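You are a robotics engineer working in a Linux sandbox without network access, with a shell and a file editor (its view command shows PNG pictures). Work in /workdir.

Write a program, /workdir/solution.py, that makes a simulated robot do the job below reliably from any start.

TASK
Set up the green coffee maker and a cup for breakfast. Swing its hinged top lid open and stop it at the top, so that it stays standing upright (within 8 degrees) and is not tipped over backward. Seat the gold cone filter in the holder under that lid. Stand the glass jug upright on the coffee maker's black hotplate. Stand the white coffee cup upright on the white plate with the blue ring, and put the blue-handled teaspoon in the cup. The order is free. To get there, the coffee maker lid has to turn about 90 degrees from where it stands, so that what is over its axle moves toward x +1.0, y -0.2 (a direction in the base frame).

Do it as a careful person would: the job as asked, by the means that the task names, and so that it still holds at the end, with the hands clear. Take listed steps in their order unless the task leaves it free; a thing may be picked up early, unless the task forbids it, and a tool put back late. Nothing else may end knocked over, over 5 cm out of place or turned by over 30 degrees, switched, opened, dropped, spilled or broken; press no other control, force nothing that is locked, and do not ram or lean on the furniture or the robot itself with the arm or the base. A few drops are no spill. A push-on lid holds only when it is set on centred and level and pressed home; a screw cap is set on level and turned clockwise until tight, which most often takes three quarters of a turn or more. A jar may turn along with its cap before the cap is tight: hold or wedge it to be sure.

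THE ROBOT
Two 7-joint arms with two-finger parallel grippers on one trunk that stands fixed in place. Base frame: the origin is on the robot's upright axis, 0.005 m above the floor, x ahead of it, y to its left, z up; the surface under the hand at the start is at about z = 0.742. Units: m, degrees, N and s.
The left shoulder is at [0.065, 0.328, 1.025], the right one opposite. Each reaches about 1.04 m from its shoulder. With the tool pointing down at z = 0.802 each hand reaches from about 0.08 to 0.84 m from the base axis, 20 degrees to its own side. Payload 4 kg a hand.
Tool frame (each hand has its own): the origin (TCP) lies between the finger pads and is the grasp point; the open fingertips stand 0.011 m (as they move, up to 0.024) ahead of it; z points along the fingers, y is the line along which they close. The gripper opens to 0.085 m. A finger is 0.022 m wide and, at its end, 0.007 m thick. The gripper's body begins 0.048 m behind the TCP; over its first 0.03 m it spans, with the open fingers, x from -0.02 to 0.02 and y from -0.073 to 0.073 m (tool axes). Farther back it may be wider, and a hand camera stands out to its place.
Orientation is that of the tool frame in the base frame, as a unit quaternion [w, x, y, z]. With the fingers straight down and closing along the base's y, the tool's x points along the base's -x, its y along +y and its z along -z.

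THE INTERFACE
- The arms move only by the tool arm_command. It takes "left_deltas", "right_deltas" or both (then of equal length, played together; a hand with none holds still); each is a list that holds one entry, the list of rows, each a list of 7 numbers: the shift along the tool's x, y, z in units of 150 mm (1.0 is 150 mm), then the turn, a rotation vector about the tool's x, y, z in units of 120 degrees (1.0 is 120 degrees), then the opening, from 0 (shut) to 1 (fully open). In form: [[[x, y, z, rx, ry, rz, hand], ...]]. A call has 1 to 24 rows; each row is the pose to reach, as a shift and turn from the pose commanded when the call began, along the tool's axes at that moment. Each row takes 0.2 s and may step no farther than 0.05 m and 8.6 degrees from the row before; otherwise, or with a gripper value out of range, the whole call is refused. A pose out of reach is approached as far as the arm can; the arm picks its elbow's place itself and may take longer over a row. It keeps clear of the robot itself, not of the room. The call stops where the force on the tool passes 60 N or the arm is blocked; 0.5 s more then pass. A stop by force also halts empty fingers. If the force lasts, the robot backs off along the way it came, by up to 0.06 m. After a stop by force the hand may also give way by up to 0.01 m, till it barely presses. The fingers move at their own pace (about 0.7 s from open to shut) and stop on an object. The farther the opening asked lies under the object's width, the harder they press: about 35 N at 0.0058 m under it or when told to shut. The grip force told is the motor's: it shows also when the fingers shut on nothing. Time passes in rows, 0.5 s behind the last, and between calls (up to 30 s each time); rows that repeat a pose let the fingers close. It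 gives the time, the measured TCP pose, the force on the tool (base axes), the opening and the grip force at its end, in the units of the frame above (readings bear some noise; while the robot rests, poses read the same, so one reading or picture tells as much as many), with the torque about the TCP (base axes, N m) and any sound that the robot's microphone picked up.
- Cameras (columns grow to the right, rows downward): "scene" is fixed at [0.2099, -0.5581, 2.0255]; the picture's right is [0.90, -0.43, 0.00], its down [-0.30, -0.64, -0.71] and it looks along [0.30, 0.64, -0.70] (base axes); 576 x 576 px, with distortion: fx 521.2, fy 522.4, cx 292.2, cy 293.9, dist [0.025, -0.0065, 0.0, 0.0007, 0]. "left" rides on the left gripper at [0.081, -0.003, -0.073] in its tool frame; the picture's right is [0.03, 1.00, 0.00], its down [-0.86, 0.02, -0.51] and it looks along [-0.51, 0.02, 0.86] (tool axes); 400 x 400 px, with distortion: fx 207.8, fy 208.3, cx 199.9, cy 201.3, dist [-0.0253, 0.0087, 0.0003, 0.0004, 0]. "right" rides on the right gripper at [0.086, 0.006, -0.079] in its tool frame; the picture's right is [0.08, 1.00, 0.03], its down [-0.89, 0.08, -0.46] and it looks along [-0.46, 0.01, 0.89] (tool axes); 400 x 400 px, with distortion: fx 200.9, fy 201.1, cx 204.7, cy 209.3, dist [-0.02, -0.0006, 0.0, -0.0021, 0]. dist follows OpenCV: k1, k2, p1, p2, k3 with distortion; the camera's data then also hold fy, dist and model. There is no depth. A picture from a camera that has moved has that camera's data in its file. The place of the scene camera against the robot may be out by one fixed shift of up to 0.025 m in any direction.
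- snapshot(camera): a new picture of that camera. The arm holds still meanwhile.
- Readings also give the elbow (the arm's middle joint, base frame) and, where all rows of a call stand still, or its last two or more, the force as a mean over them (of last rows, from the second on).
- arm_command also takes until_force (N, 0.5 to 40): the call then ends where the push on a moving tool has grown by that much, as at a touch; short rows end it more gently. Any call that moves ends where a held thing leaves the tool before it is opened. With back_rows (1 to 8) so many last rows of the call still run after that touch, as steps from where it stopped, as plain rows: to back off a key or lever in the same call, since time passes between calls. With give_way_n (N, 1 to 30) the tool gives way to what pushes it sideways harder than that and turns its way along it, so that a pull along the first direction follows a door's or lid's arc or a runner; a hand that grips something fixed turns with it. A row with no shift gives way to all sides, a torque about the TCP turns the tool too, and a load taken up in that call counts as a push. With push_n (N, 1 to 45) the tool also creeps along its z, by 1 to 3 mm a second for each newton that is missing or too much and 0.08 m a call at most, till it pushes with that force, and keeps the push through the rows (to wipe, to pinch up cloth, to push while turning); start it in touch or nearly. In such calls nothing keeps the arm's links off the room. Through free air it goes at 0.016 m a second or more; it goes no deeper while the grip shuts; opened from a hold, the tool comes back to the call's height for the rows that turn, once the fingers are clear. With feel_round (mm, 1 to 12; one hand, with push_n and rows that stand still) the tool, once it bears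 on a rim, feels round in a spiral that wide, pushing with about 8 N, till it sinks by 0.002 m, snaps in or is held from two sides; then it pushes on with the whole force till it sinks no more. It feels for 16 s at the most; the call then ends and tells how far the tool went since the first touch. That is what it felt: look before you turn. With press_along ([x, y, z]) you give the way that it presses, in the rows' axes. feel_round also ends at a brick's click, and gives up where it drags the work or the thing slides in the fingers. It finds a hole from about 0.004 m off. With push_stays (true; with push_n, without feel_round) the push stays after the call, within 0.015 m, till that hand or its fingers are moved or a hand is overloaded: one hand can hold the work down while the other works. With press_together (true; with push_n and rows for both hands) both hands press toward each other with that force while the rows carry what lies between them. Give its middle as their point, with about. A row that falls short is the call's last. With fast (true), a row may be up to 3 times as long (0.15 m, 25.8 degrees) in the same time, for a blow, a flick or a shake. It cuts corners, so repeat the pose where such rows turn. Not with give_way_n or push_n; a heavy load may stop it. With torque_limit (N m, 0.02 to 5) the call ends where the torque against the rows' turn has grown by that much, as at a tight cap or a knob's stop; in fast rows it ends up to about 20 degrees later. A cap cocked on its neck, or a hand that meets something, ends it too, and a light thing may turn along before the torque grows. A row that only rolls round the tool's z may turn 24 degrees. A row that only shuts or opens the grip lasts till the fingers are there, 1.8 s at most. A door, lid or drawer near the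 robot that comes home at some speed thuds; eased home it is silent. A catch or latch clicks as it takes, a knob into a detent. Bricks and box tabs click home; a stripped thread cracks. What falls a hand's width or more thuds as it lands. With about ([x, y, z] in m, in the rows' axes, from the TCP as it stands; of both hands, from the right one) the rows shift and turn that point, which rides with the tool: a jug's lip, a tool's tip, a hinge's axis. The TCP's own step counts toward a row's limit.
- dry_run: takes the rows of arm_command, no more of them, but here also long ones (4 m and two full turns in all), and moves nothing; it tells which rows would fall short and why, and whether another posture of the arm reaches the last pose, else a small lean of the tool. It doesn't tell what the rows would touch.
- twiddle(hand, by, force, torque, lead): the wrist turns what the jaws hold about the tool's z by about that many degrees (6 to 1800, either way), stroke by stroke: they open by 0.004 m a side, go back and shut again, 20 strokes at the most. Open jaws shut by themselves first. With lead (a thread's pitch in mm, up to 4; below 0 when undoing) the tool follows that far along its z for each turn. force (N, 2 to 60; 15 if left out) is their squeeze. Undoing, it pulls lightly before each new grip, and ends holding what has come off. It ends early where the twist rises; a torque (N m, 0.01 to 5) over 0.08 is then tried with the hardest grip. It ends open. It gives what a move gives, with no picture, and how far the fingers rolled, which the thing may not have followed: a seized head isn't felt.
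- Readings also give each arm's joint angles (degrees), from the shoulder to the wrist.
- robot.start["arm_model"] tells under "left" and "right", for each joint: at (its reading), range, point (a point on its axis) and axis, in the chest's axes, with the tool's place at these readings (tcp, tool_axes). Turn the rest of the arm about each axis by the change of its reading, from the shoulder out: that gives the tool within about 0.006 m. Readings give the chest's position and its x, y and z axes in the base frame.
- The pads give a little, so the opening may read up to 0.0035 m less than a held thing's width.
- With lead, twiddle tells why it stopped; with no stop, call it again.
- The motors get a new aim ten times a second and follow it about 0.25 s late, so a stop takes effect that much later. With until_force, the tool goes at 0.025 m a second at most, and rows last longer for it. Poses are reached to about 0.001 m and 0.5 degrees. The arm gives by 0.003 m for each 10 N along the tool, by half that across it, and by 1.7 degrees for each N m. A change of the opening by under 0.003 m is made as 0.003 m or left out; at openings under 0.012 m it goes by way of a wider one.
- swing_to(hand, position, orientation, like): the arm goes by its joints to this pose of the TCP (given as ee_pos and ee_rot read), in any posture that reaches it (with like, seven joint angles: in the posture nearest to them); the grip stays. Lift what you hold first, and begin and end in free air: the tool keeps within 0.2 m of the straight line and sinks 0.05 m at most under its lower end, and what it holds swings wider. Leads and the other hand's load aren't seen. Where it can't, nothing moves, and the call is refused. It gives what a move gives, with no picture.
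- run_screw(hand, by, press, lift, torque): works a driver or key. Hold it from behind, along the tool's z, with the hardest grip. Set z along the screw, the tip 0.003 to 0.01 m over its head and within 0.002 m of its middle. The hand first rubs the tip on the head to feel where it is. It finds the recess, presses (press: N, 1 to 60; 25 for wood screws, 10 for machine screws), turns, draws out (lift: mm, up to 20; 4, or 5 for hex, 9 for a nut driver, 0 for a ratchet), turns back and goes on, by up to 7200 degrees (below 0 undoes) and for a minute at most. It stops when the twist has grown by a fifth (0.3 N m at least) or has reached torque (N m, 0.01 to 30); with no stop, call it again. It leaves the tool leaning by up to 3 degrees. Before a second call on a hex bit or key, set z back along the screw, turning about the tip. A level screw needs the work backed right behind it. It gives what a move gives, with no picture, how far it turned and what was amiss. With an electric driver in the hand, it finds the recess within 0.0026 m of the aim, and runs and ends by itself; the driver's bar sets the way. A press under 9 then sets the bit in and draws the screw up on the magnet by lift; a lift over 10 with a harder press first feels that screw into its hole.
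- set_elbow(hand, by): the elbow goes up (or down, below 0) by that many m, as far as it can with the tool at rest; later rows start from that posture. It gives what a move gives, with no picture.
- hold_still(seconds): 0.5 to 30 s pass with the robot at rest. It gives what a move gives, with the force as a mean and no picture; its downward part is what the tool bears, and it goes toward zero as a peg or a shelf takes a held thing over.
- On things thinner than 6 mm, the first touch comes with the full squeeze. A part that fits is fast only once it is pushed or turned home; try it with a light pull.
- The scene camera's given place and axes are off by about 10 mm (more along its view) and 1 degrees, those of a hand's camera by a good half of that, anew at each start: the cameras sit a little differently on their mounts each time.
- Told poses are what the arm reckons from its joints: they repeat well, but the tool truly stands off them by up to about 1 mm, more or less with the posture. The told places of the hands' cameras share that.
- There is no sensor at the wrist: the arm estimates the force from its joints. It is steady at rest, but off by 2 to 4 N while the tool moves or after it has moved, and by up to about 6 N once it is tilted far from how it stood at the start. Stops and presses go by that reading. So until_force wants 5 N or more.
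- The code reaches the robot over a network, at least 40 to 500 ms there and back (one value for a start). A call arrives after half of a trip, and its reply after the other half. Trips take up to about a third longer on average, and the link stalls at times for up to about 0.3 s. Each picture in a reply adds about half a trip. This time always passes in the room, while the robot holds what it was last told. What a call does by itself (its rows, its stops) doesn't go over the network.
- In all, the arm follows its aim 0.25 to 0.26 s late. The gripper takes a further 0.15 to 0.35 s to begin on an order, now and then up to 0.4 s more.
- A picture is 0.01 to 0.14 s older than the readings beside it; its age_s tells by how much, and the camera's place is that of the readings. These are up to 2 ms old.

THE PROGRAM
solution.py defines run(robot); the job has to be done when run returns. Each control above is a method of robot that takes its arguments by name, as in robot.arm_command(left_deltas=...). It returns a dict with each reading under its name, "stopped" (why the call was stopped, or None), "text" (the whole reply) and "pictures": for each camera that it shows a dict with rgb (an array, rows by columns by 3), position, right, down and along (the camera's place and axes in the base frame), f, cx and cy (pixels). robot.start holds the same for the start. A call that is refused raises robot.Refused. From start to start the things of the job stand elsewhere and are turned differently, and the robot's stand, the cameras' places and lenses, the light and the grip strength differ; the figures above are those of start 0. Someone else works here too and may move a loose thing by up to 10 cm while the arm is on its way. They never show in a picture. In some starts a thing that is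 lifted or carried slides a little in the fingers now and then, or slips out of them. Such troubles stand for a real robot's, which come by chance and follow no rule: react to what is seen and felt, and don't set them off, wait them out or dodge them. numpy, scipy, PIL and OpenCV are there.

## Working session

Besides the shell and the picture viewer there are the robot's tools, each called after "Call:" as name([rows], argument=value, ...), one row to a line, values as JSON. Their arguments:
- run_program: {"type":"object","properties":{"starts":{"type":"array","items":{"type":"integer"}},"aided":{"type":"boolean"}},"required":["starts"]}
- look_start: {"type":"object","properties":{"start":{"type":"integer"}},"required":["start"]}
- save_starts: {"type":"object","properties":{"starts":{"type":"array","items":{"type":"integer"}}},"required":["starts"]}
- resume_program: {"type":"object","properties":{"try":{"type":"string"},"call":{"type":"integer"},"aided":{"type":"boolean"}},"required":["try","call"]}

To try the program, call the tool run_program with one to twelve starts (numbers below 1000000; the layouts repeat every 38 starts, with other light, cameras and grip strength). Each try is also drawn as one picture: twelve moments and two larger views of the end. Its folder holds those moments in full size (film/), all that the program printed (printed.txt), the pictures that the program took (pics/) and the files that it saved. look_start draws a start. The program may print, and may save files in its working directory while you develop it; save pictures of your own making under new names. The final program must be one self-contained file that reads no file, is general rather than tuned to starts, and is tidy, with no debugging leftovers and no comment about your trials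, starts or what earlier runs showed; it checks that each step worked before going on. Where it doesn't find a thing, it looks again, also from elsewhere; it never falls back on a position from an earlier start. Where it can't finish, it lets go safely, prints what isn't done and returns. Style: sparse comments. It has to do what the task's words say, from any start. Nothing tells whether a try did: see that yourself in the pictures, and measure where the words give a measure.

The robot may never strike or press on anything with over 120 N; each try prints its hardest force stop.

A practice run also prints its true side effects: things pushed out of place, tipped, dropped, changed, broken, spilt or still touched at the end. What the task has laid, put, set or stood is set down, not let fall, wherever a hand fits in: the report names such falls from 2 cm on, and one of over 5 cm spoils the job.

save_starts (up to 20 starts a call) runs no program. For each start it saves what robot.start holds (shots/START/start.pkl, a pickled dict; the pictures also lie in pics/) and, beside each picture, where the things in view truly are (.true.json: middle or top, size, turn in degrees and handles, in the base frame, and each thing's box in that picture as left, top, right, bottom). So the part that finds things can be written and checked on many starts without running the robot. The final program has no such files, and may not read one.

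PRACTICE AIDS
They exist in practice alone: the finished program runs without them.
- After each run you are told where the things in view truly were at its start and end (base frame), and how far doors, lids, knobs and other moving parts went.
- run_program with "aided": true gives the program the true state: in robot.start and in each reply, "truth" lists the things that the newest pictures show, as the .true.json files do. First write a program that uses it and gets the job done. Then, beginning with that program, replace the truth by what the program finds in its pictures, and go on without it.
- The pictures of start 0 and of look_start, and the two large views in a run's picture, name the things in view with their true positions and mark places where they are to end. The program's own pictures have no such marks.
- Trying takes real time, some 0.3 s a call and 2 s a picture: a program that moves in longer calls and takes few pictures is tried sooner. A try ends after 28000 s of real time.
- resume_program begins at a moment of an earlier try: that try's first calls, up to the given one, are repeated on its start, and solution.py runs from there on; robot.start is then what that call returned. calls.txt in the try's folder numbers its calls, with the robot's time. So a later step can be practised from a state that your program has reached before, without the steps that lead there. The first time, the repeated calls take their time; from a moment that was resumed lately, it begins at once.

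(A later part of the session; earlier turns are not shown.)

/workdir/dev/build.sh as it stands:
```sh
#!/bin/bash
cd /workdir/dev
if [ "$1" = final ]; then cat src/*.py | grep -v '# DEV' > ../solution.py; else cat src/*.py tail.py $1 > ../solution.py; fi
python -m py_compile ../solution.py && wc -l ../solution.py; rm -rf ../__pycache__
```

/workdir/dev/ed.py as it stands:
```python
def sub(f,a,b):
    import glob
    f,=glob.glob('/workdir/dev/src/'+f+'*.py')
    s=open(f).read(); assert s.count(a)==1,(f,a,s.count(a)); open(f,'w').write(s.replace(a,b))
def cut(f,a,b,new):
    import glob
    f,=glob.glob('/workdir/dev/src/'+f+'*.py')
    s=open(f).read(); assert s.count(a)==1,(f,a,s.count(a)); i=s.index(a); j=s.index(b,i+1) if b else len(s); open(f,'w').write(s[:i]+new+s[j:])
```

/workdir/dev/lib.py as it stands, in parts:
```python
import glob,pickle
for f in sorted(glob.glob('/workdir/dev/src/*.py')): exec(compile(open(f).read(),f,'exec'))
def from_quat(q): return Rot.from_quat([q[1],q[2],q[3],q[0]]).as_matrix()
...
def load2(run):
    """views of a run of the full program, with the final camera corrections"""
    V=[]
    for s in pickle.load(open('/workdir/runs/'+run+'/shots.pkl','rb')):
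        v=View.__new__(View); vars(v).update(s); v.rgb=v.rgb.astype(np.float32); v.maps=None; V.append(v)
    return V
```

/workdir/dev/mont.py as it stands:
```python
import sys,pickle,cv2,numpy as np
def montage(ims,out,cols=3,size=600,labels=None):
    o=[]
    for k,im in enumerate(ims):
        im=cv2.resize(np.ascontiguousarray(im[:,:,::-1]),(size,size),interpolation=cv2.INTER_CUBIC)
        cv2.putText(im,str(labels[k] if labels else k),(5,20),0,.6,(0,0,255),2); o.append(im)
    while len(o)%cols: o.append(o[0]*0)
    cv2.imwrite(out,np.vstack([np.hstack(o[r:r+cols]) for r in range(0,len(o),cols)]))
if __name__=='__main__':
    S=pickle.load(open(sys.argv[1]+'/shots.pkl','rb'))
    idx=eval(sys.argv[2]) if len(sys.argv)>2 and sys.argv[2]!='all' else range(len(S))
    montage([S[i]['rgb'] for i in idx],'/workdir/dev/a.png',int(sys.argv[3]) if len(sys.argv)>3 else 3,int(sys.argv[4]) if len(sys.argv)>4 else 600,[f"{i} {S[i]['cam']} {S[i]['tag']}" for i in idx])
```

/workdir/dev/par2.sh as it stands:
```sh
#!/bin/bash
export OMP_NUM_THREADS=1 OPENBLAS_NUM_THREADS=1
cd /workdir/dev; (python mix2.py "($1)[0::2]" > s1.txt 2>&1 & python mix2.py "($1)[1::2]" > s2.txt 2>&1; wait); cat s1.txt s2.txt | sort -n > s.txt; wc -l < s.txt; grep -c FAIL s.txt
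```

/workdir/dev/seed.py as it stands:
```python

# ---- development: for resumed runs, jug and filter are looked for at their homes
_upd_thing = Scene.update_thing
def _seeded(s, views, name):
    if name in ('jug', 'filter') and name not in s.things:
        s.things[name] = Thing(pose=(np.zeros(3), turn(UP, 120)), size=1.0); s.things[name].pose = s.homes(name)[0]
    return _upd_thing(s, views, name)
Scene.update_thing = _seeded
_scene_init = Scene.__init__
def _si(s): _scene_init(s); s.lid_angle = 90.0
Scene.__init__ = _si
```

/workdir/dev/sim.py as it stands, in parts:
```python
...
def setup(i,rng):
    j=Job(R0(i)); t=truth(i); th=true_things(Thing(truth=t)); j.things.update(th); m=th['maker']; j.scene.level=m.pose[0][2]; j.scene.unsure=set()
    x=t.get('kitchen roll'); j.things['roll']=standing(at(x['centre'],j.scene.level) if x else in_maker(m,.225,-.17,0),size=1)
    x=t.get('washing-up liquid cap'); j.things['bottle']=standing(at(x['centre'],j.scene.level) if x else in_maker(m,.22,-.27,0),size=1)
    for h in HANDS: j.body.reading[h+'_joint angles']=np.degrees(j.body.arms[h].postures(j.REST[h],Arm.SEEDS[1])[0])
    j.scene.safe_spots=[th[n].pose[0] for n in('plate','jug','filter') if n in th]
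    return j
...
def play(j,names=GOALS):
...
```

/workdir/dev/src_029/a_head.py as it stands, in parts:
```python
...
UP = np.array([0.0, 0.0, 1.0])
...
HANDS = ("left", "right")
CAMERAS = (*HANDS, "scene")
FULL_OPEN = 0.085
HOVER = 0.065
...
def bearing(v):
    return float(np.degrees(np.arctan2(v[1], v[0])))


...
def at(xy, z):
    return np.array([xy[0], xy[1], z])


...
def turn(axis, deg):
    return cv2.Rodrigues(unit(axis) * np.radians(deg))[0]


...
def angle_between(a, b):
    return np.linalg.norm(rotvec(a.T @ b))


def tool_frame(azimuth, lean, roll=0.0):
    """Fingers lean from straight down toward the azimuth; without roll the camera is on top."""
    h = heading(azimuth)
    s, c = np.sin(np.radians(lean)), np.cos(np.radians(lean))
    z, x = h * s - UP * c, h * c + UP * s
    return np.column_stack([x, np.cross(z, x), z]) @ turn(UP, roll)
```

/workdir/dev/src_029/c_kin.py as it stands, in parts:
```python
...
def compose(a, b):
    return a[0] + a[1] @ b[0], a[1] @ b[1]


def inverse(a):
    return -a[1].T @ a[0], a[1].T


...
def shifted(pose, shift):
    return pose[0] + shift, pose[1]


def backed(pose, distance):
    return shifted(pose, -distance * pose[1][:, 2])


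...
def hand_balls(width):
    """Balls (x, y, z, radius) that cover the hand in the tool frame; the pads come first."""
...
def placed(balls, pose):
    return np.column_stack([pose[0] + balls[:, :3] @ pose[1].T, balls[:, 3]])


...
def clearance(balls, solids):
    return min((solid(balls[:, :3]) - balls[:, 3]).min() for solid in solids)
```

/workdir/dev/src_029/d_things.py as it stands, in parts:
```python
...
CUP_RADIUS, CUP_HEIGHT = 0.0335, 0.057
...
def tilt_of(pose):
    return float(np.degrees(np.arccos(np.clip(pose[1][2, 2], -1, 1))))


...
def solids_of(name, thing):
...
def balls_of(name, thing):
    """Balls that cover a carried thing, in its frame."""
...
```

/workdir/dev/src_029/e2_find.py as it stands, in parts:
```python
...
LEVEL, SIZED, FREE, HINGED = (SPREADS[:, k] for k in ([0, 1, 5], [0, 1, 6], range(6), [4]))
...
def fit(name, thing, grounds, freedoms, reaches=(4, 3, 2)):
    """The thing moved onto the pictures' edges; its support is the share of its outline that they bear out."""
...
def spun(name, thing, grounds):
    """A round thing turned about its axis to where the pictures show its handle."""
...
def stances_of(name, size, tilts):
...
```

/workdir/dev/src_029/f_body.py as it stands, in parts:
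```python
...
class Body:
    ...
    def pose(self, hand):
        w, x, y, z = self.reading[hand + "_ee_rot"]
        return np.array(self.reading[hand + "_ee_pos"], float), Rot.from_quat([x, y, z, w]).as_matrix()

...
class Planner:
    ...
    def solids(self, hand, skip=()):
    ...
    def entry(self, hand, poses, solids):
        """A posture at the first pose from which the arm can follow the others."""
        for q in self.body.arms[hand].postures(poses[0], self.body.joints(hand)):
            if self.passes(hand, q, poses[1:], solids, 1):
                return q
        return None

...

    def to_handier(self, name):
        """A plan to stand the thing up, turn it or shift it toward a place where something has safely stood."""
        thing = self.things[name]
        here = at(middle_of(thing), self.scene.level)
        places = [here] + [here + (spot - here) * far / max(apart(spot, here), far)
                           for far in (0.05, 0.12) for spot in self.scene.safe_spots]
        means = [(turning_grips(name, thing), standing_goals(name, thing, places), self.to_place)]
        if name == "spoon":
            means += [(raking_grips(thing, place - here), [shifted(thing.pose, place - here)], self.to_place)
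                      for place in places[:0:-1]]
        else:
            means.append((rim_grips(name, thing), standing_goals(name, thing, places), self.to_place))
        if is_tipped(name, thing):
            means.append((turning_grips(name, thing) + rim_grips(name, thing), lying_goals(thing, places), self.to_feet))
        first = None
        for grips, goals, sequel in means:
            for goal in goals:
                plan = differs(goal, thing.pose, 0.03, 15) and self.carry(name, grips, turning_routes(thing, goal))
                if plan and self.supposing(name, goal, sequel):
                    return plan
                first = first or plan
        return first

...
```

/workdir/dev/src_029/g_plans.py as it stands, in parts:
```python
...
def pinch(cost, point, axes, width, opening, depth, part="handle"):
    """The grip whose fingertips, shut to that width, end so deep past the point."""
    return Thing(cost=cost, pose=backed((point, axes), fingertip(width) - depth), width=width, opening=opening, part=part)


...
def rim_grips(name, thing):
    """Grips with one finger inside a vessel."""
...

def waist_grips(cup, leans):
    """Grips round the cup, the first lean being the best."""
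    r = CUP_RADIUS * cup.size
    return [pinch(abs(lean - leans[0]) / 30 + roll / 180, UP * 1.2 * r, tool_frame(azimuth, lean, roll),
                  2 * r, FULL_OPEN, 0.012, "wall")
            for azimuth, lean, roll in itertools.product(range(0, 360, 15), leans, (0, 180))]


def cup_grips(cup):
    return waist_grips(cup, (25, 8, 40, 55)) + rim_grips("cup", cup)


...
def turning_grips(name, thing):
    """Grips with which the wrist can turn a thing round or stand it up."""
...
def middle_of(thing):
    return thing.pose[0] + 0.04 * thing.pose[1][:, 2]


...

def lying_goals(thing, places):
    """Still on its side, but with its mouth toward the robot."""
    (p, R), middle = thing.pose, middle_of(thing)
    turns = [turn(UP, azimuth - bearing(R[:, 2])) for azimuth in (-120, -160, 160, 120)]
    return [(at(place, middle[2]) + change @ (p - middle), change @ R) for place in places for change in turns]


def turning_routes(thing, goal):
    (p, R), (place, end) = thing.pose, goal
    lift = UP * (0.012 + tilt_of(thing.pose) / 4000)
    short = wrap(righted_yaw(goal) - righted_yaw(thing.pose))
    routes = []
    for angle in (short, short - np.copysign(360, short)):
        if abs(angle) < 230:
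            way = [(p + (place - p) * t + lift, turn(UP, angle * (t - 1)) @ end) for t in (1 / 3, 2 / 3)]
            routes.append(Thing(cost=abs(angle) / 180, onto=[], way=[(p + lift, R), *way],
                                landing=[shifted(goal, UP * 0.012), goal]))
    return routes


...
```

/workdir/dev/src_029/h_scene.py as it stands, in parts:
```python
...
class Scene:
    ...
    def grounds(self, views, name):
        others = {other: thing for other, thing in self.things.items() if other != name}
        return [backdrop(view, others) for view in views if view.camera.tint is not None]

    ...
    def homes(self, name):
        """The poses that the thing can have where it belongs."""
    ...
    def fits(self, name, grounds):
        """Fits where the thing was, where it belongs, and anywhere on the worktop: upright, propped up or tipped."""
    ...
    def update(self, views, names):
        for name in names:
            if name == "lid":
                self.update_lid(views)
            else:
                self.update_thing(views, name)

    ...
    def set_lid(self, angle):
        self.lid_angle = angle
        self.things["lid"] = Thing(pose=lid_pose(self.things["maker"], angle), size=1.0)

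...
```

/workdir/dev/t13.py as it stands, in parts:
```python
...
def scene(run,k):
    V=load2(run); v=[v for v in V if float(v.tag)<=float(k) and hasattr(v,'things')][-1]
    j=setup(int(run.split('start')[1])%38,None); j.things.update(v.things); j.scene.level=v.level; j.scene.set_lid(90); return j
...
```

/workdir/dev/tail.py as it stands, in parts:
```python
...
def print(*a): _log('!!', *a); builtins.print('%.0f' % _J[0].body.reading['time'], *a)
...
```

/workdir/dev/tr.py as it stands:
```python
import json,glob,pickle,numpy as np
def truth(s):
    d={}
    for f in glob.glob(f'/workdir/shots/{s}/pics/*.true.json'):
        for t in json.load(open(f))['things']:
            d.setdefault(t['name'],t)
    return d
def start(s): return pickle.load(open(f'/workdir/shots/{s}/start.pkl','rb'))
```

Call:
resume_program(try="029_start190936", call=166, aided=true)

```text
start 190936: the program ran to its end; ended at 275 s after 0 calls; force stops 0; side effects: coffee cup1 tipped; picture: runs/030_start190936/film.png
truly, at the start (base frame, m): coffee maker lid middle [0.693, 0.053, 1.21], turned to -0.0 degrees (shut 0.0, open 100.0); coffee filter middle [0.402, -0.192, 0.951], turned 173.0 degrees; coffee jug middle [0.415, 0.189, 0.966], turned 26.0 degrees; coffee maker hotplate top [0.644, 0.057, 0.927], turned -96.0 degrees; coffee cup middle [0.615, -0.104, 0.926], turned -47.0 degrees; side plate middle [0.441, -0.006, 0.908], turned -90.0 degrees; teaspoon middle [0.712, -0.121, 0.901], turned -59.0 degrees; coffee cup1 top [0.605, -0.094, 0.901], turned -47.0 degrees; hob plus key middle [0.4, 0.384, 0.869], slid to -0.0 (shut 0.0, open 0.002); hob minus key middle [0.402, 0.434, 0.869], slid to -0.0 (shut 0.0, open 0.002); small front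 ring key middle [0.404, 0.523, 0.869], slid to -0.0 (shut 0.0, open 0.002); large back ring key middle [0.405, 0.585, 0.869], slid to -0.0 (shut 0.0, open 0.002); oven temperature dial middle [0.334, 0.422, 0.765], turned to 0.0 degrees (shut 0.0, open 300.0); small back ring key middle [0.407, 0.647, 0.869], slid to -0.0 (shut 0.0, open 0.002); coffee maker switch middle [0.559, 0.013, 0.912], turned to -10.0 degrees (shut -10.0, open 10.0)
truly, at the end (base frame, m): coffee maker lid middle [0.825, 0.04, 1.341], turned to 89.9 degrees (shut 0.0, open 100.0); coffee filter middle [0.647, 0.06, 1.143], turned -150.0 degrees; coffee jug middle [0.633, 0.081, 0.997], turned 115.0 degrees; coffee maker hotplate top [0.644, 0.057, 0.927], turned -96.0 degrees; coffee cup middle [0.574, -0.067, 0.921], turned -74.0 degrees; side plate middle [0.441, -0.006, 0.908], turned -91.0 degrees; teaspoon middle [0.712, -0.121, 0.901], turned -59.0 degrees; coffee cup1 top [0.548, -0.056, 0.917], turned -74.0 degrees; hob plus key middle [0.4, 0.384, 0.869], slid to -0.0 (shut 0.0, open 0.002); hob minus key middle [0.402, 0.434, 0.869], slid to -0.0 (shut 0.0, open 0.002); small front ring key middle [0.404, 0.523, 0.869], slid to -0.0 (shut 0.0, open 0.002)
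truly, parts that move: coffee maker lid turns from 0 (shut) to 100 (open) degrees: -0 at the start, -0 to 89.9 on the way, 89.9 at the end; hob plus key slides from 0 (shut) to 2 (open) mm: -0 at the start, -0 to -0 on the way, -0 at the end; hob minus key slides from 0 (shut) to 2 (open) mm: -0 at the start, -0 to -0 on the way, -0 at the end; small front ring key slides from 0 (shut) to 2 (open) mm: -0 at the start, -0 to -0 on the way, -0 at the end; large back ring key slides from 0 (shut) to 2 (open) mm: -0 at the start, -0 to -0 on the way, -0 at the end; oven temperature dial turns from 0 (shut) to 300 (open) degrees: 0 at the start, 0 to 0 on the way, 0 at the end; small back ring key slides from 0 (shut) to 2 (open) mm: -0 at the start, -0 to -0 on the way, -0 at the end; coffee maker switch turns from -10 (shut) to 10 (open) degrees: -10 at the start, -10 to -10 on the way, -10 at the end
Traceback (most recent call last):
  File "solution.py", line 1723, in run
    stage()
    ~~~~~^^
  File "solution.py", line 1712, in work
    self.survey()
    ~~~~~~~~~~~^^
  File "solution.py", line 1516, in survey
    views = self.find_maker() + self.tour(self.VANTAGES[:-1])
            ~~~~~~~~~~~~~~~^^
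  File "solution.py", line 1502, in find_maker
    views = [self.body.view(camera, self.body.robot.start) for camera in CAMERAS]
             ~~~~~~~~~~~~~~^^^^^^^^^^^^^^^^^^^^^^^^^^^^^^^
  File "solution.py", line 1744, in _newview
    reply = reply or s.robot.snapshot(camera=camera); v = _view(s, camera, reply)
                                                          ~~~~~^^^^^^^^^^^^^^^^^^
  File "solution.py", line 842, in view
    view = View((reply or self.robot.snapshot(camera=camera))["pictures"][camera], self.cameras[camera])
                ~~~~~~~~~~~~~~~~~~~~~~~~~~~~~~~~~~~~~~~~~~~~~~~~~~~~~~~~~^^^^^^^^
KeyError: 'left'
274 Cannot go on: 'left'
274 Not done: the jug is to stand on the hotplate; the lid is to stand upright; the filter is to sit in its holder; the cup is to stand on the plate; the spoon is to be in the cup
```

```bash
cd /workdir/dev; cat >> seed.py <<'E'
_run2 = run
def run(robot):
    for c in CAMERAS: robot.start['pictures'][c] = robot.snapshot(camera=c)['pictures'][c]
    _run2(robot)
E
./build.sh seed.py
```

```text
1801 ../solution.py
```

Call:
resume_program(try="029_start190936", call=166, aided=true)

```text
start 190936: the program ran to its end; ended at 355 s after 43 calls; force stops 0; side effects: coffee cup1 tipped; picture: runs/031_start190936/film.png
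truly, at the start (base frame, m): coffee maker lid middle [0.693, 0.053, 1.21], turned to -0.0 degrees (shut 0.0, open 100.0); coffee filter middle [0.402, -0.192, 0.951], turned 173.0 degrees; coffee jug middle [0.415, 0.189, 0.966], turned 26.0 degrees; coffee maker hotplate top [0.644, 0.057, 0.927], turned -96.0 degrees; coffee cup middle [0.615, -0.104, 0.926], turned -47.0 degrees; side plate middle [0.441, -0.006, 0.908], turned -90.0 degrees; teaspoon middle [0.712, -0.121, 0.901], turned -59.0 degrees; coffee cup1 top [0.605, -0.094, 0.901], turned -47.0 degrees; hob plus key middle [0.4, 0.384, 0.869], slid to -0.0 (shut 0.0, open 0.002); hob minus key middle [0.402, 0.434, 0.869], slid to -0.0 (shut 0.0, open 0.002); small front ring key middle [0.404, 0.523, 0.869], slid to -0.0 (shut 0.0, open 0.002); large back ring key middle [0.405, 0.585, 0.869], slid to -0.0 (shut 0.0, open 0.002); oven temperature dial middle [0.334, 0.422, 0.765], turned to 0.0 degrees (shut 0.0, open 300.0); small back ring key middle [0.407, 0.647, 0.869], slid to -0.0 (shut 0.0, open 0.002); coffee maker switch middle [0.559, 0.013, 0.912], turned to -10.0 degrees (shut -10.0, open 10.0)
truly, at the end (base frame, m): coffee maker lid middle [0.825, 0.04, 1.341], turned to 89.9 degrees (shut 0.0, open 100.0); coffee filter middle [0.647, 0.06, 1.143], turned -150.0 degrees; coffee jug middle [0.633, 0.081, 0.997], turned 115.0 degrees; coffee maker hotplate top [0.644, 0.057, 0.927], turned -96.0 degrees; coffee cup middle [0.574, -0.067, 0.921], turned -74.0 degrees; side plate middle [0.441, -0.006, 0.908], turned -91.0 degrees; teaspoon middle [0.712, -0.121, 0.901], turned -59.0 degrees; coffee cup1 top [0.548, -0.056, 0.917], turned -74.0 degrees; hob plus key middle [0.4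, 0.384, 0.869], slid to -0.0 (shut 0.0, open 0.002); hob minus key middle [0.402, 0.434, 0.869], slid to -0.0 (shut 0.0, open 0.002); small front ring key middle [0.404, 0.523, 0.869], slid to -0.0 (shut 0.0, open 0.002)
truly, parts that move: coffee maker lid turns from 0 (shut) to 100 (open) degrees: -0 at the start, -0 to 89.9 on the way, 89.9 at the end; hob plus key slides from 0 (shut) to 2 (open) mm: -0 at the start, -0 to -0 on the way, -0 at the end; hob minus key slides from 0 (shut) to 2 (open) mm: -0 at the start, -0 to -0 on the way, -0 at the end; small front ring key slides from 0 (shut) to 2 (open) mm: -0 at the start, -0 to -0 on the way, -0 at the end; large back ring key slides from 0 (shut) to 2 (open) mm: -0 at the start, -0 to -0 on the way, -0 at the end; oven temperature dial turns from 0 (shut) to 300 (open) degrees: 0 at the start, 0 to 0 on the way, 0 at the end; small back ring key slides from 0 (shut) to 2 (open) mm: -0 at the start, -0 to -0 on the way, -0 at the end; coffee maker switch turns from -10 (shut) to 10 (open) degrees: -10 at the start, -10 to -10 on the way, -10 at the end
332 cup: it is no longer as it was
342 cup: no hand can take it from where it is
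342 cup: no hand can take it from where it is
342 cup: no hand can take it from where it is
342 Not done: the cup is to stand on the plate; the spoon is to be in the cup
```

```bash
cd /workdir/dev; grep -v "plan cup None" ../runs/031_start190936/log.txt | cut -c1-220; export OMP_NUM_THREADS=1; python - <<'E'
from lib import *
V=load2('031_start190936')
print(V[-1].truth['coffee cup'])
for v in V:
    if hasattr(v,'things'):
        t=v.things.get('cup')
        if t: print(v.number,v.cam,np.round(t.pose[0],4),'tilt',round(tilt_of(t.pose),1),'az',round(bearing(t.pose[1][:,2])),'handle',np.round(t.pose[1][:,0],2),t.size,t.support, v.level)
E
```

```text
 274.5 see 0-5 mak 0.51 e12 0.3s
 309.4 see 0-10 mak 0.62 e2 0.6s
 309.4 lid 90.6 sup 0.75 true 89.9 0.9s
 309.4 see 0-10 bot 0.92 e rol 1.00 e pla 0.98 e1 jug 0.69 e3 fil 0.60 e2 cup 0.47 e19 t63 spo 0.89 e1 mak 0.69 e2 lid 0.75 e t91 4.7s
 309.4 plan cup ('right', 0.0, [-7.0, 52.0, -44.0, 56.0, 2.0, 84.0, -1.0]) 0.1s
 309.4 plan cup ('left', 0.0, [48.0, 50.0, -12.0, 43.0, 34.0, 92.0, -101.0]) 0.4s
 326.3  grip r 0.085 0.0851 
 332.4 see 11-13 mak 0.62 e2 pla 0.94 e1 jug 0.55 e4 fil 0.57 e2 cup 0.69 e28 t67 spo 0.70 e2 1.5s
 332.4 !! cup: it is no longer as it was
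 336.2  move r [0.6002, -0.116, 1.0413] off 0.9 F [0.2, 1.0, 0.5] w 0.0851   
 341.7 lid 90.7 sup 0.71 true 89.9 0.3s
 341.7 see 14-16 mak 0.71 e2 lid 0.71 e t91 pla 0.96 e1 jug 0.66 e3 fil 0.58 e2 cup 0.84 e5 t67 spo 0.82 e1 0.7s
 341.7 !! cup: no hand can take it from where it is
 341.7 lid 90.6 sup 0.71 true 89.9 0.3s
 341.7 see 17-19 mak 0.71 e2 lid 0.71 e t91 pla 0.97 e1 jug 0.69 e3 fil 0.60 e1 cup 0.86 e4 t67 spo 0.82 e1 0.7s
 341.7 !! cup: no hand can take it from where it is
 341.7 lid 90.6 sup 0.65 true 89.9 0.3s
 341.7 see 20-22 mak 0.73 e2 lid 0.65 e t91 pla 0.97 e1 jug 0.66 e3 fil 0.58 e2 cup 0.86 e4 t67 spo 0.83 e1 0.7s
 341.7 !! cup: no hand can take it from where it is
 341.7 lid 90.8 sup 0.71 true 89.9 0.3s
 341.7 see 23-25 mak 0.71 e2 lid 0.71 e t91 pla 0.97 e1 jug 0.68 e3 fil 0.53 e3 cup 0.86 e4 t67 spo 0.83 e1 1.2s
 341.7 !! Not done: the cup is to stand on the plate; the spoon is to be in the cup
{'name': 'coffee cup', 'centre': [0.574, -0.067, 0.921], 'size': [0.1, 0.068, 0.058], 'yaw': -74.0, 'tilt': 65, 'foot_top_z': [0.86, 0.983]}
10 right [ 0.5308 -0.0585  0.9074] tilt 63.0 az 4 handle [ 0.46 -0.14 -0.88] 1.0296998664543355 0.47106338001726256 0.8960133922509296
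13 scene [ 0.5425 -0.0563  0.9177] tilt 67.2 az 3 handle [-0.39  0.17  0.9 ] 1.0296998664543355 0.6900279221805968 0.8960133922509296
16 scene [ 0.5417 -0.0546  0.9181] tilt 66.9 az 0 handle [ 0.16 -0.92 -0.35] 1.0296998664543355 0.8404669738918734 0.8960133922509296
19 scene [ 0.5419 -0.0546  0.9177] tilt 66.9 az 1 handle [ 0.16 -0.92 -0.35] 1.0296998664543355 0.8556287574248248 0.8960133922509296
22 scene [ 0.5419 -0.0546  0.9177] tilt 66.9 az 1 handle [ 0.16 -0.93 -0.34] 1.0296998664543355 0.8610413179409706 0.8960133922509296
25 scene [ 0.5419 -0.0547  0.9177] tilt 66.9 az 1 handle [ 0.16 -0.92 -0.35] 1.0296998664543355 0.8597929169660121 0.8960133922509296
```

```bash
cd /workdir/dev; cat > tip.py <<'E'
# a cup lying somewhere on its way to the plate
from sim import *
def lying(seed):
    rng=np.random.default_rng(seed)
    while True:
        j=setup(int(rng.integers(38)),None); m=j.things['maker']
        if any(n not in j.things for n in Scene.LOOSE): continue
        for n in ('jug','filter'): j.things[n].pose=j.scene.homes(n)[0][0],m.pose[1]@turn(UP,125 if rng.random()<.8 else -135)
        j.scene.set_lid(90); t=j.things['cup']; a,b=t.pose[0],j.things['plate'].pose[0]
        S=[s for k,x in j.things.items() if k!='cup' for s in solids_of(k,x).values()]
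        for _ in range(50):
            h,R=stances_of('cup',t.size,(66,))[rng.integers(1,25)]; R=turn(UP,rng.uniform(0,15))@R@turn(UP,rng.choice([-68,68]))
            mid=a+(b-a)*rng.uniform(0,.7)+[*rng.normal(0,.015,2),0]
            pose=(at(mid-.03*R[:,2],j.scene.level+h),R)
            if clearance(placed(balls_of('cup',t),pose),S)>-.001: t.pose=pose; return j
if __name__=='__main__':
  for seed in eval(sys.argv[1]):
    j=lying(seed); T=time.time(); m=j.things['maker']; l=compose(inverse(m.pose),j.things['cup'].pose)
    ok,out=play(j,['cup']); print(seed,'ok' if ok else 'FAIL',' '.join(out),'%.0fs'%(time.time()-T),np.round(l[0][:2]+.04*l[1][:2,2],3).tolist(),'mouth',round(bearing(l[1][:,2])),'handle',round(bearing(l[1][:,0])),flush=True)
E
sed 's/mix2.py/tip.py/g' par2.sh > par3.sh; chmod +x par3.sh; time ./par3.sh "range(100)"; cat s.txt
```

```text
100
12
0 ok Cwr87/34 Cwr74/25 1s [0.057, -0.17] mouth -27 handle 54
1 FAIL NO-cup NO-cup 5s [0.012, -0.146] mouth -9 handle -90
2 ok Criml-86/60 Cwl45/25 5s [-0.104, -0.112] mouth 94 handle 13
3 FAIL NO-cup NO-cup 9s [-0.039, -0.127] mouth 37 handle -44
4 ok Crimr110/31 Cwr63/58 Cwl0/25 4s [0.02, -0.138] mouth -19 handle -99
5 ok Cwr105/58 Cwl0/25 1s [-0.078, -0.171] mouth -73 handle 7
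6 ok Cwr-23/25 Cwr2/34 Cwr0/25 2s [0.078, -0.199] mouth -3 handle -83
7 ok Cwr0/34 Cwl45/25 1s [-0.068, -0.138] mouth 117 handle 36
8 FAIL NO-cup NO-cup 22s [-0.005, -0.117] mouth 127 handle -152
9 ok Cwr61/43 Cwl-45/25 2s [-0.003, -0.168] mouth -102 handle -22
10 ok Cwr96/22 Cwr119/25 1s [0.008, -0.15] mouth -19 handle 61
11 ok Cwr42/24 Cwr-25/41 Cwl0/25 6s [-0.015, -0.121] mouth 59 handle 140
12 ok Cwl155/8 Cwl0/47 Cwl0/25 11s [-0.034, -0.153] mouth 91 handle 172
13 FAIL NO-cup NO-cup 7s [-0.012, -0.127] mouth 37 handle -43
14 ok Cwr27/21 Cwl0/25 1s [0.045, -0.172] mouth 111 handle 30
15 ok Cwr64/58 Cwl0/25 2s [-0.046, -0.156] mouth -120 handle 160
16 ok Cwl16/73 Cwl-30/25 1s [-0.005, -0.185] mouth -162 handle 118
17 ok Cwr139/43 Cwl0/25 1s [-0.084, -0.18] mouth -45 handle -126
18 FAIL NO-cup NO-cup 4s [-0.005, -0.123] mouth -8 handle -89
19 ok Crimr117/56 Cwl0/25 5s [-0.078, -0.136] mouth -37 handle 44
20 ok Cwr6/35 Cwl0/25 1s [-0.001, -0.15] mouth 98 handle 17
21 ok Cwl-29/35 Cwl0/25 1s [-0.02, -0.257] mouth -113 handle -32
22 ok Crimr93/44 Cwl0/25 3s [-0.014, -0.144] mouth -29 handle -109
23 ok Cwr27/31 Cwl-45/25 1s [-0.059, -0.159] mouth -114 handle -33
24 ok Cwr28/21 Cwl45/40 1s [-0.026, -0.125] mouth 115 handle 34
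25 ok Cwr4/32 Cwr2/34 Cwl0/25 3s [0.058, -0.173] mouth 59 handle -22
26 ok Cwr48/25 Cwr2/34 Cwl45/25 5s [0.038, -0.171] mouth 70 handle -10
27 ok Cwr125/31 Cwl0/25 1s [-0.001, -0.175] mouth -16 handle 64
28 ok Cwr126/59 Cwl0/25 1s [-0.062, -0.181] mouth -62 handle -143
29 ok Cwr102/21 Cwl-30/25 1s [-0.02, -0.167] mouth 19 handle 99
30 ok Cwr82/43 Cwl-15/25 1s [-0.029, -0.148] mouth -74 handle 7
31 ok Crimr100/31 Cwl0/25 2s [0.012, -0.178] mouth -40 handle -120
32 ok Crimr82/63 Cwl0/25 4s [0.005, -0.14] mouth -104 handle 176
33 ok Cwr27/59 Cwl-75/25 3s [-0.035, -0.124] mouth -147 handle -67
34 ok Crimr82/83 Cwl29/25 3s [0.021, -0.155] mouth -56 handle 25
35 ok Cwr-31/43 Cwl0/25 1s [-0.007, -0.224] mouth 137 handle 57
36 ok Cwr60/73 Cwl0/25 2s [0.013, -0.143] mouth -114 handle 165
37 FAIL NO-cup NO-cup 5s [0.086, -0.165] mouth 30 handle 110
38 ok Cwr33/39 Cwl0/25 2s [0.057, -0.141] mouth 177 handle 96
39 ok Cwr110/47 Cwl0/25 1s [-0.071, -0.152] mouth -82 handle -162
40 ok Criml25/83 Cwl0/25 5s [0.054, -0.158] mouth -100 handle -20
41 ok Cwr-80/8 Cwl0/25 1s [-0.059, -0.175] mouth -20 handle -101
42 ok Cwr115/21 Cwl-30/25 1s [-0.019, -0.18] mouth 35 handle 116
43 ok Cwr58/58 Cwl0/25 1s [0.026, -0.178] mouth -114 handle 165
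44 ok Cwl38/59 Cwl0/25 1s [-0.045, -0.184] mouth -139 handle -58
45 ok Cwl54/43 Cwl74/25 1s [-0.092, -0.132] mouth -112 handle -32
46 ok Cwr-98/8 Cwl-14/25 1s [0.067, -0.193] mouth -27 handle -108
47 ok Cwr81/41 Cwl0/25 1s [-0.042, -0.209] mouth -100 handle 179
48 ok Cwr59/73 Cwl0/25 1s [-0.012, -0.182] mouth -113 handle -32
49 ok Cwr-51/58 Cwl0/25 1s [0.005, -0.195] mouth 139 handle -140
50 ok Cwr19/43 Cwl-105/25 3s [-0.039, -0.173] mouth -138 handle -57
51 ok Crimr-25/69 Cwl0/25 7s [-0.048, -0.123] mouth 151 handle -128
52 ok Cwr95/22 Cwl-30/25 1s [0.017, -0.177] mouth -20 handle 61
53 ok Cwr128/21 Cwl-45/25 1s [-0.064, -0.15] mouth 55 handle 135
54 ok Cwr146/8 Cwl-60/25 1s [-0.072, -0.186] mouth 91 handle 172
55 ok Cwr111/73 Cwl0/25 2s [-0.063, -0.134] mouth -62 handle 18
56 ok Cwr91/59 Cwl0/25 2s [-0.041, -0.144] mouth -85 handle -165
57 ok Cwl-7/58 Cwl45/25 3s [-0.073, -0.135] mouth 172 handle -107
58 ok Cwr91/24 Cwr-33/43 Cwl0/25 14s [0.054, -0.167] mouth 117 handle -163
59 ok Cwr49/43 Cwl0/25 1s [-0.021, -0.183] mouth -136 handle 144
60 ok Crimr56/81 Cwl14/25 7s [0.052, -0.176] mouth -146 handle -65
61 ok Cwr-13/43 Cwl0/25 1s [-0.024, -0.15] mouth 155 handle 74
62 ok Criml46/73 Cwl0/25 5s [0.012, -0.139] mouth -104 handle -23
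63 ok Crimr44/80 Cwr74/25 4s [0.041, -0.152] mouth -154 handle 125
64 ok Cwr65/35 Cwl-14/25 1s [0.052, -0.188] mouth -17 handle 64
65 ok Cwr56/21 Cwr74/25 1s [0.067, -0.164] mouth -30 handle 51
66 ok Cwr117/31 Cwl0/25 1s [-0.068, -0.151] mouth -34 handle 46
67 ok Criml-34/67 Cwl0/25 6s [-0.056, -0.13] mouth 148 handle -131
68 FAIL NO-cup NO-cup 18s [0.087, -0.114] mouth 114 handle -165
69 ok Crimr0/73 Cwl-45/25 5s [-0.088, -0.135] mouth -156 handle -75
70 ok Cwr91/41 Cwl0/25 2s [-0.002, -0.176] mouth -88 handle -169
71 ok Criml-29/58 Cwl-15/25 4s [0.032, -0.181] mouth 109 handle -171
72 ok Cwr133/26 Cwl0/25 2s [0.0, -0.136] mouth -49 handle -130
73 ok Cwr-3/58 Cwl-30/25 1s [-0.013, -0.185] mouth -178 handle -97
74 ok Cwl23/73 Cwl-74/25 4s [-0.042, -0.136] mouth -155 handle -74
75 ok Crimr121/31 Cwl0/25 3s [-0.088, -0.146] mouth -20 handle -100
76 ok Crimr-6/44 Cwr74/40 3s [0.089, -0.154] mouth 135 handle -145
77 ok Cwl-40/31 Cwl0/25 2s [-0.061, -0.116] mouth 109 handle 28
78 ok Crimr51/46 Cwl-15/25 5s [0.055, -0.131] mouth -99 handle -18
79 ok Cwr121/31 Cwl0/25 1s [-0.039, -0.158] mouth -19 handle 62
80 ok Cwr104/47 Cwl0/25 2s [-0.002, -0.138] mouth -88 handle -168
81 FAIL NO-cup NO-cup 12s [0.069, -0.16] mouth 71 handle 152
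82 FAIL NO-cup NO-cup 8s [0.0, -0.12] mouth 56 handle -24
83 ok Cwr-41/31 Cwl0/25 1s [-0.072, -0.17] mouth 119 handle 39
84 ok Cwr60/25 Cwr2/34 Cwl29/25 7s [-0.051, -0.142] mouth 85 handle 4
85 ok Cwl20/43 Cwl-2/34 Cwl0/25 5s [0.081, -0.172] mouth -32 handle 49
86 ok Crimr-26/58 Cwl-45/25 5s [-0.004, -0.131] mouth 135 handle -144
87 ok Cwr84/34 Cwl0/25 1s [-0.013, -0.149] mouth -159 handle 120
88 ok Cwr24/32 Cwr2/34 Cwl-14/25 5s [0.068, -0.176] mouth 79 handle -2
89 ok Cwr44/25 Cwr2/34 Cwl45/40 5s [0.034, -0.17] mouth 66 handle -14
90 ok Crimr-26/58 Cwl-45/25 5s [-0.021, -0.12] mouth 132 handle -148
91 FAIL NO-cup NO-cup 7s [0.08, -0.15] mouth -44 handle -125
92 FAIL NO-cup NO-cup 4s [0.061, -0.141] mouth 13 handle -68
93 ok Cwr115/22 Cwl-15/25 1s [0.015, -0.159] mouth 1 handle 81
94 ok Cwr13/43 Cwr-21/39 Cwl0/25 7s [-0.015, -0.149] mouth 86 handle 5
95 ok Cwr-2/13 Cwl0/25 1s [0.007, -0.183] mouth 150 handle 70
96 ok Cwr43/39 Cwl14/25 1s [-0.104, -0.131] mouth -95 handle -14
97 ok Crimr94/40 Cwl0/25 3s [0.053, -0.186] mouth -87 handle -167
98 FAIL NO-cup NO-cup 7s [0.008, -0.111] mouth 39 handle -42
99 ok Cwr9/41 Cwl-75/25 2s [-0.075, -0.141] mouth -156 handle -76
real	3m27.294s
user	5m47.253s
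sys	0m0.329s
```

```bash
cd /workdir/dev; grep -n -A4 "def tool_frame" src/*.py; ls src; python - <<'E'
from ed import *
import glob
f=[x for x in glob.glob('src/*.py') if 'def cup_grips' in open(x).read()][0][4:-3]
g=[x for x in glob.glob('src/*.py') if 'def to_handier' in open(x).read()][0][4:-3]
print(f,g)
sub(f,'''def cup_grips(cup):''','''def end_grips(cup):
    """Grips from the foot to the rim of a lying cup."""
    height = CUP_HEIGHT * cup.size
    return [pinch(3, UP * height / 2, tool_frame(azimuth, 90, roll), height, FULL_OPEN, 0.002, "wall")
            for azimuth in range(0, 360, 10) for roll in (90, -90)]


def cup_grips(cup):''')
sub(g,'''            means.append((turning_grips(name, thing) + rim_grips(name, thing), lying_goals(thing, places), self.to_feet))
''','''            grips = turning_grips(name, thing) + rim_grips(name, thing) + (end_grips(thing) if name == "cup" else [])
            means.append((grips, lying_goals(thing, places), self.to_feet))
''')
E
./par3.sh "[1,3,8,13,18,37,68,81,82,91,92,98]"; cat s.txt
cat > t36.py <<'E'
from sim import *
V=load2('031_start190936')
j=setup(190936%38,None); j.things.update(V[-1].things); j.scene.level=V[-1].level; j.scene.lid_angle=90
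T=time.time(); print(play(j,['cup']),time.time()-T)
E
OMP_NUM_THREADS=1 python t36.py
```

```text
src/a_head.py:67:def tool_frame(azimuth, lean, roll=0.0):
src/a_head.py-68-    """Fingers lean from straight down toward the azimuth; without roll the camera is on top."""
src/a_head.py-69-    h = heading(azimuth)
src/a_head.py-70-    s, c = np.sin(np.radians(lean)), np.cos(np.radians(lean))
src/a_head.py-71-    z, x = h * s - UP * c, h * c + UP * s
a_head.py
b_cam.py
c_kin.py
d_things.py
e1_looks.py
e2_find.py
f_body.py
g_plans.py
h_scene.py
i_job.py
g_plans f_body
12
3
1 FAIL NO-cup NO-cup 7s [0.012, -0.146] mouth -9 handle -90
3 ok Cwl-23/43 Cwr-4/22 Cwl45/40 4s [-0.039, -0.127] mouth 37 handle -44
8 ok Cwr44/55 Cwl23/73 Cwl0/25 13s [-0.005, -0.117] mouth 127 handle -152
13 ok Cwr9/25 Cwr0/47 Cwl14/25 5s [-0.012, -0.127] mouth 37 handle -43
18 ok Cwr-2/24 Cwr-21/39 Cwl0/25 3s [-0.005, -0.123] mouth -8 handle -89
37 FAIL NO-cup NO-cup 6s [0.086, -0.165] mouth 30 handle 110
68 ok Cwr42/55 Cwr-25/59 Cwl29/25 10s [0.087, -0.114] mouth 114 handle -165
81 ok Cwr7/47 Crimr7/58 Cwr74/25 10s [0.069, -0.16] mouth 71 handle 152
82 ok Cwr7/29 Cwr2/34 Cwl29/25 5s [0.0, -0.12] mouth 56 handle -24
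91 FAIL NO-cup NO-cup 8s [0.08, -0.15] mouth -44 handle -125
92 ok Cwr-9/25 Crimr-32/64 Cwl0/25 7s [0.061, -0.141] mouth 13 handle -68
98 ok Cwr61/26 Cwr-46/43 Cwl0/25 6s [0.008, -0.111] mouth 39 handle -42
(False, ['NO-cup', 'NO-cup']) 7.367795705795288
```

```bash
cd /workdir/dev; cat > t37.py <<'E'
from tip import *
def why(j):
    t=j.things['cup']; m=j.things['maker']; l=compose(inverse(m.pose),t.pose); print(np.round(l[0],3),np.round(l[1][:,2],2),np.round(l[1][:,0],2))
    S={(n,p):s for n,x in j.things.items() for p,s in solids_of(n,x).items() if (n,p)!=('cup','wall')}
    for nm,G in (('waist',turning_grips('cup',t)),('rim',rim_grips('cup',t)),('end',end_grips(t))):
        rows=[]
        for g in G:
            take=compose(t.pose,g.pose); B=np.vstack([placed(hand_balls(g.opening),backed(take,d)) for d in (0,HOVER/2,HOVER)])
            c={k:(s(B[:,:3])-B[:,3]) for k,s in S.items()}; c['top']=B[:,2]-B[:,3]-j.scene.level+.004
            k=min(c,key=lambda k:c[k].min()); z=take[1][:,2]
            rows.append((round(c[k].min()*1000,1),k,int(c[k].argmin()),round(bearing(z)),round(np.degrees(np.arccos(-z[2]))),take))
        for r in sorted(rows,key=lambda r:-r[0])[:6]: print(nm,r[:5],[h for h in HANDS if j.planner.entry(h,[backed(r[5],HOVER),r[5]],j.planner.solids(h,['cup'])) is not None])
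V=load2('031_start190936')
j=setup(190936%38,None); j.things.update(V[-1].things); j.scene.level=V[-1].level; j.scene.lid_angle=90
why(j)
for s in (1,91): why(lying(s))
E
OMP_NUM_THREADS=1 python t37.py | sed 's/np.float64//'
```

```text
[-0.09  -0.121  0.022] [0.92 0.09 0.39] [ 0.24 -0.9  -0.35]
waist ((0.9), ('cup', 'handle'), 6, 19, 24) ['left', 'right']
waist ((0.9), ('cup', 'handle'), 3, 19, 24) ['left', 'right']
waist ((-1.2), ('cup', 'handle'), 9, 68, 8) ['left', 'right']
waist ((-1.2), ('cup', 'handle'), 0, 68, 8) ['left', 'right']
waist ((-2.1), ('cup', 'handle'), 5, 138, 49) []
waist ((-2.4), ('cup', 'handle'), 9, 154, 14) []
rim ((21.1), ('maker', 'base'), 0, 132, 46) []
rim ((4.7), ('jug', 'wall'), 20, 140, 32) []
rim ((-3.4), ('cup', 'handle'), 9, 154, 25) []
rim ((-3.4), ('cup', 'handle'), 0, 154, 25) []
rim ((-4.0), ('bottle', 'body'), 29, 130, 60) []
rim ((-4.0), ('bottle', 'body'), 29, 130, 60) []
end ((3.3), ('plate', 'rim'), 3, 83, 74) ['right']
end ((2.9), ('plate', 'rim'), 3, 79, 65) ['right']
end ((2.5), ('plate', 'rim'), 6, 74, 56) ['right']
end ((2.5), ('plate', 'rim'), 3, 74, 56) ['right']
end ((2.1), ('plate', 'rim'), 6, 67, 47) ['right']
end ((2.1), ('plate', 'rim'), 3, 67, 47) ['right']
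[-0.024 -0.14   0.018] [ 0.9  -0.14  0.41] [ 0.   -0.94 -0.34]
waist ((0.9), ('cup', 'handle'), 6, 4, 25) ['left', 'right']
waist ((0.9), ('cup', 'handle'), 3, 4, 25) ['left', 'right']
waist ((-1.2), ('cup', 'handle'), 9, 47, 8) ['right']
waist ((-1.2), ('cup', 'handle'), 0, 47, 8) ['right']
waist ((-2.0), ('cup', 'handle'), 5, 124, 48) []
waist ((-2.4), ('cup', 'handle'), 9, 140, 13) []
rim ((28.3), ('cup', 'handle'), 12, 118, 45) []
rim ((17.5), ('maker', 'column'), 20, 126, 31) []
rim ((16.7), ('maker', 'wall'), 97, 117, 59) []
rim ((6.6), ('cup', 'handle'), 0, 177, 21) []
rim ((-1.9), 'top', 0, 117, 49) []
rim ((-3.4), ('cup', 'handle'), 9, 141, 24) []
end ((7.6), ('spoon', 'handle'), 9, 15, 27) ['left', 'right']
end ((5.6), ('spoon', 'handle'), 9, 32, 32) ['left', 'right']
end ((3.6), ('spoon', 'handle'), 9, 44, 39) ['left', 'right']
end ((3.6), ('spoon', 'handle'), 0, 44, 39) ['left', 'right']
end ((1.7), ('spoon', 'handle'), 9, 53, 47) ['right']
end ((1.7), ('spoon', 'handle'), 0, 53, 47) ['right']
[ 0.054 -0.125  0.017] [ 0.66 -0.63  0.41] [-0.53 -0.77 -0.34]
waist ((-0.4), ('cup', 'handle'), 0, 6, 8) ['right']
waist ((-4.2), ('bottle', 'body'), 100, 99, 13) ['right']
waist ((-5.6), ('cup', 'handle'), 9, -9, 32) ['left', 'right']
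waist ((-5.9), ('cup', 'handle'), 3, 71, 22) ['right']
waist ((-6.2), ('cup', 'handle'), 10, 8, 43) ['left', 'right']
waist ((-6.2), ('cup', 'handle'), 1, 8, 43) ['left', 'right']
rim ((-2.9), 'top', 0, 76, 49) ['right']
rim ((-4.3), ('cup', 'handle'), 4, 81, 35) ['right']
rim ((-6.4), ('bottle', 'body'), 33, 99, 24) ['right']
rim ((-12.0), ('bottle', 'body'), 32, 75, 59) ['right']
rim ((-20.7), ('bottle', 'body'), 30, 81, 35) ['right']
rim ((-21.2), ('bottle', 'body'), 33, 76, 45) ['right']
end ((13.6), 'top', 9, 3, 39) ['left', 'right']
end ((11.8), 'top', 9, 12, 47) ['left', 'right']
end ((11.8), 'top', 0, 12, 47) ['left', 'right']
end ((9.9), 'top', 0, 18, 56) ['left', 'right']
end ((8.5), ('maker', 'column'), 30, 3, 39) ['left', 'right']
end ((8.1), ('jug', 'handle'), 89, -9, 32) ['left', 'right']
```

```bash
cd /workdir/dev; python - <<'E'
from ed import *
cut('g_plans','def waist_grips','def cup_grips','''def waist_grips(cup, leans, depth=0.012):
    """Grips round the cup, the first lean being the best."""
    r = CUP_RADIUS * cup.size
    return [pinch(abs(lean - leans[0]) / 30 + roll / 180, UP * 1.2 * r, tool_frame(azimuth, lean, roll),
                  2 * r, FULL_OPEN, depth, "wall")
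            for azimuth, lean, roll in itertools.product(range(0, 360, 15), leans, (0, 180))]


def cramped_grips(cup):
    """Grips for a lying cup with little room: with the fingertips round it, or from its foot to its rim."""
    height = CUP_HEIGHT * cup.size
    lengthwise = [pinch(3, UP * height / 2, tool_frame(azimuth, 90, roll), height, height + 0.02, 0.002, "wall")
                  for azimuth in range(0, 360, 10) for roll in (90, -90)]
    return waist_grips(cup, (90, 70), 0.007) + lengthwise


''')
sub('f_body','end_grips(thing)','cramped_grips(thing)')
cut('g_plans','def lying_goals','def turning_routes','''def lying_goals(thing, places):
    """Still on its side: with its mouth toward the robot, or else only shifted."""
    (p, R), middle = thing.pose, middle_of(thing)
    turns = [turn(UP, azimuth - bearing(R[:, 2])) for azimuth in (-120, -160, 160, 120)]
    return [(at(place, middle[2]) + change @ (p - middle), change @ R)
            for changes in (turns, [np.eye(3)]) for place in places for change in changes]


''')
E
./par3.sh "[1,3,8,13,18,37,68,81,82,91,92,98]"; cat s.txt; OMP_NUM_THREADS=1 python t36.py
```

```text
12
1
1 ok Cwr47/7 Cwr73/43 Cwl0/25 5s [0.012, -0.146] mouth -9 handle -90
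3 ok Cl-23/43 Cwr-4/22 Cwl45/40 4s [-0.039, -0.127] mouth 37 handle -44
8 ok Cr44/55 Cwl23/73 Cwl0/25 14s [-0.005, -0.117] mouth 127 handle -152
13 ok Cr9/25 Cwr0/47 Cwl14/25 5s [-0.012, -0.127] mouth 37 handle -43
18 ok Cr-2/24 Cwr-21/39 Cwl0/25 4s [-0.005, -0.123] mouth -8 handle -89
37 FAIL NO-cup NO-cup 8s [0.086, -0.165] mouth 30 handle 110
68 ok Cr42/55 Cwr-25/59 Cwl29/25 12s [0.087, -0.114] mouth 114 handle -165
81 ok Cr7/47 Crimr7/58 Cwr74/25 12s [0.069, -0.16] mouth 71 handle 152
82 ok Cwr62/24 Cwr2/34 Cwl29/25 6s [0.0, -0.12] mouth 56 handle -24
91 ok Cl2/39 Cwr131/41 Cwl0/25 7s [0.08, -0.15] mouth -44 handle -125
92 ok Cr-9/25 Crimr-32/64 Cwl0/25 8s [0.061, -0.141] mouth 13 handle -68
98 ok Cr61/26 Cwr-46/43 Cwl0/25 7s [0.008, -0.111] mouth 39 handle -42
(True, ['Cwr18/24', 'Cwr-46/44', 'Cwl-45/25']) 6.0137975215911865
```

```bash
cd /workdir/dev; cat rp.sh; grep -l "cup [0-9.]* e[0-9]* t[2-9][0-9]" ../runs/*/log.txt; cat > t38.py <<'E'
from lib import *
import time
V=load2('031_start190936'); true=V[-1].things['cup']
for a,b in ((0,2),(3,5),(3,10),(0,10),(6,10),(11,13),(14,16)):
    s=Scene(); s.level=V[-1].level; s.things={k:t for k,t in V[-1].things.items() if k!='cup'}
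    G=s.grounds(V[a:b+1],'cup'); T=time.time()
    print(a,b,'true sup %.2f'%fit('cup',true,G,FREE).support,'spun err %.0f'%np.degrees(angle_between(spun('cup',true,G).pose[1],true.pose[1])),[ '%.2f %.0fmm %.0fdeg t%.0f'%(t.support,1000*np.linalg.norm(t.pose[0]-true.pose[0]),np.degrees(angle_between(t.pose[1],true.pose[1])),tilt_of(t.pose)) for t in s.fits('cup',G)],'%.1fs'%(time.time()-T))
E
OMP_NUM_THREADS=1 python t38.py
```

```text
#!/bin/bash
export OMP_NUM_THREADS=1 OPENBLAS_NUM_THREADS=1
cd /workdir/runs; m=$1; shift; L=$(eval ls -d $@); cd ../dev; echo $L | xargs -n1 -P2 python replay.py $m
../runs/015_start17/log.txt
../runs/015_start23/log.txt
../runs/016_start29/log.txt
../runs/016_start37/log.txt
../runs/017_start74/log.txt
../runs/020_start108/log.txt
../runs/031_start190936/log.txt
0 2 true sup 0.84 spun err 2 ['0.21 30mm 130deg t0', '0.22 32mm 129deg t5', '0.49 57mm 108deg t88'] 0.7s
3 5 true sup 0.83 spun err 2 ['0.21 30mm 130deg t0', '0.21 31mm 129deg t4', '0.45 57mm 107deg t87'] 0.8s
3 10 true sup 0.80 spun err 2 ['0.19 30mm 71deg t0', '0.20 34mm 65deg t8', '0.51 14mm 20deg t79'] 1.9s
0 10 true sup 0.83 spun err 2 ['0.19 29mm 71deg t0', '0.25 35mm 61deg t13', '0.46 16mm 60deg t63'] 2.5s
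6 10 true sup 0.76 spun err 58 ['0.20 30mm 68deg t0', '0.19 33mm 67deg t5', '0.29 21mm 176deg t84'] 1.1s
11 13 true sup 0.66 spun err 4 ['0.02 510mm 122deg t0', '0.04 509mm 122deg t2', '0.68 1mm 1deg t67'] 0.8s
14 16 true sup 0.84 spun err 0 ['0.21 30mm 129deg t0', '0.23 31mm 127deg t2', '0.47 57mm 107deg t87'] 0.7s
```

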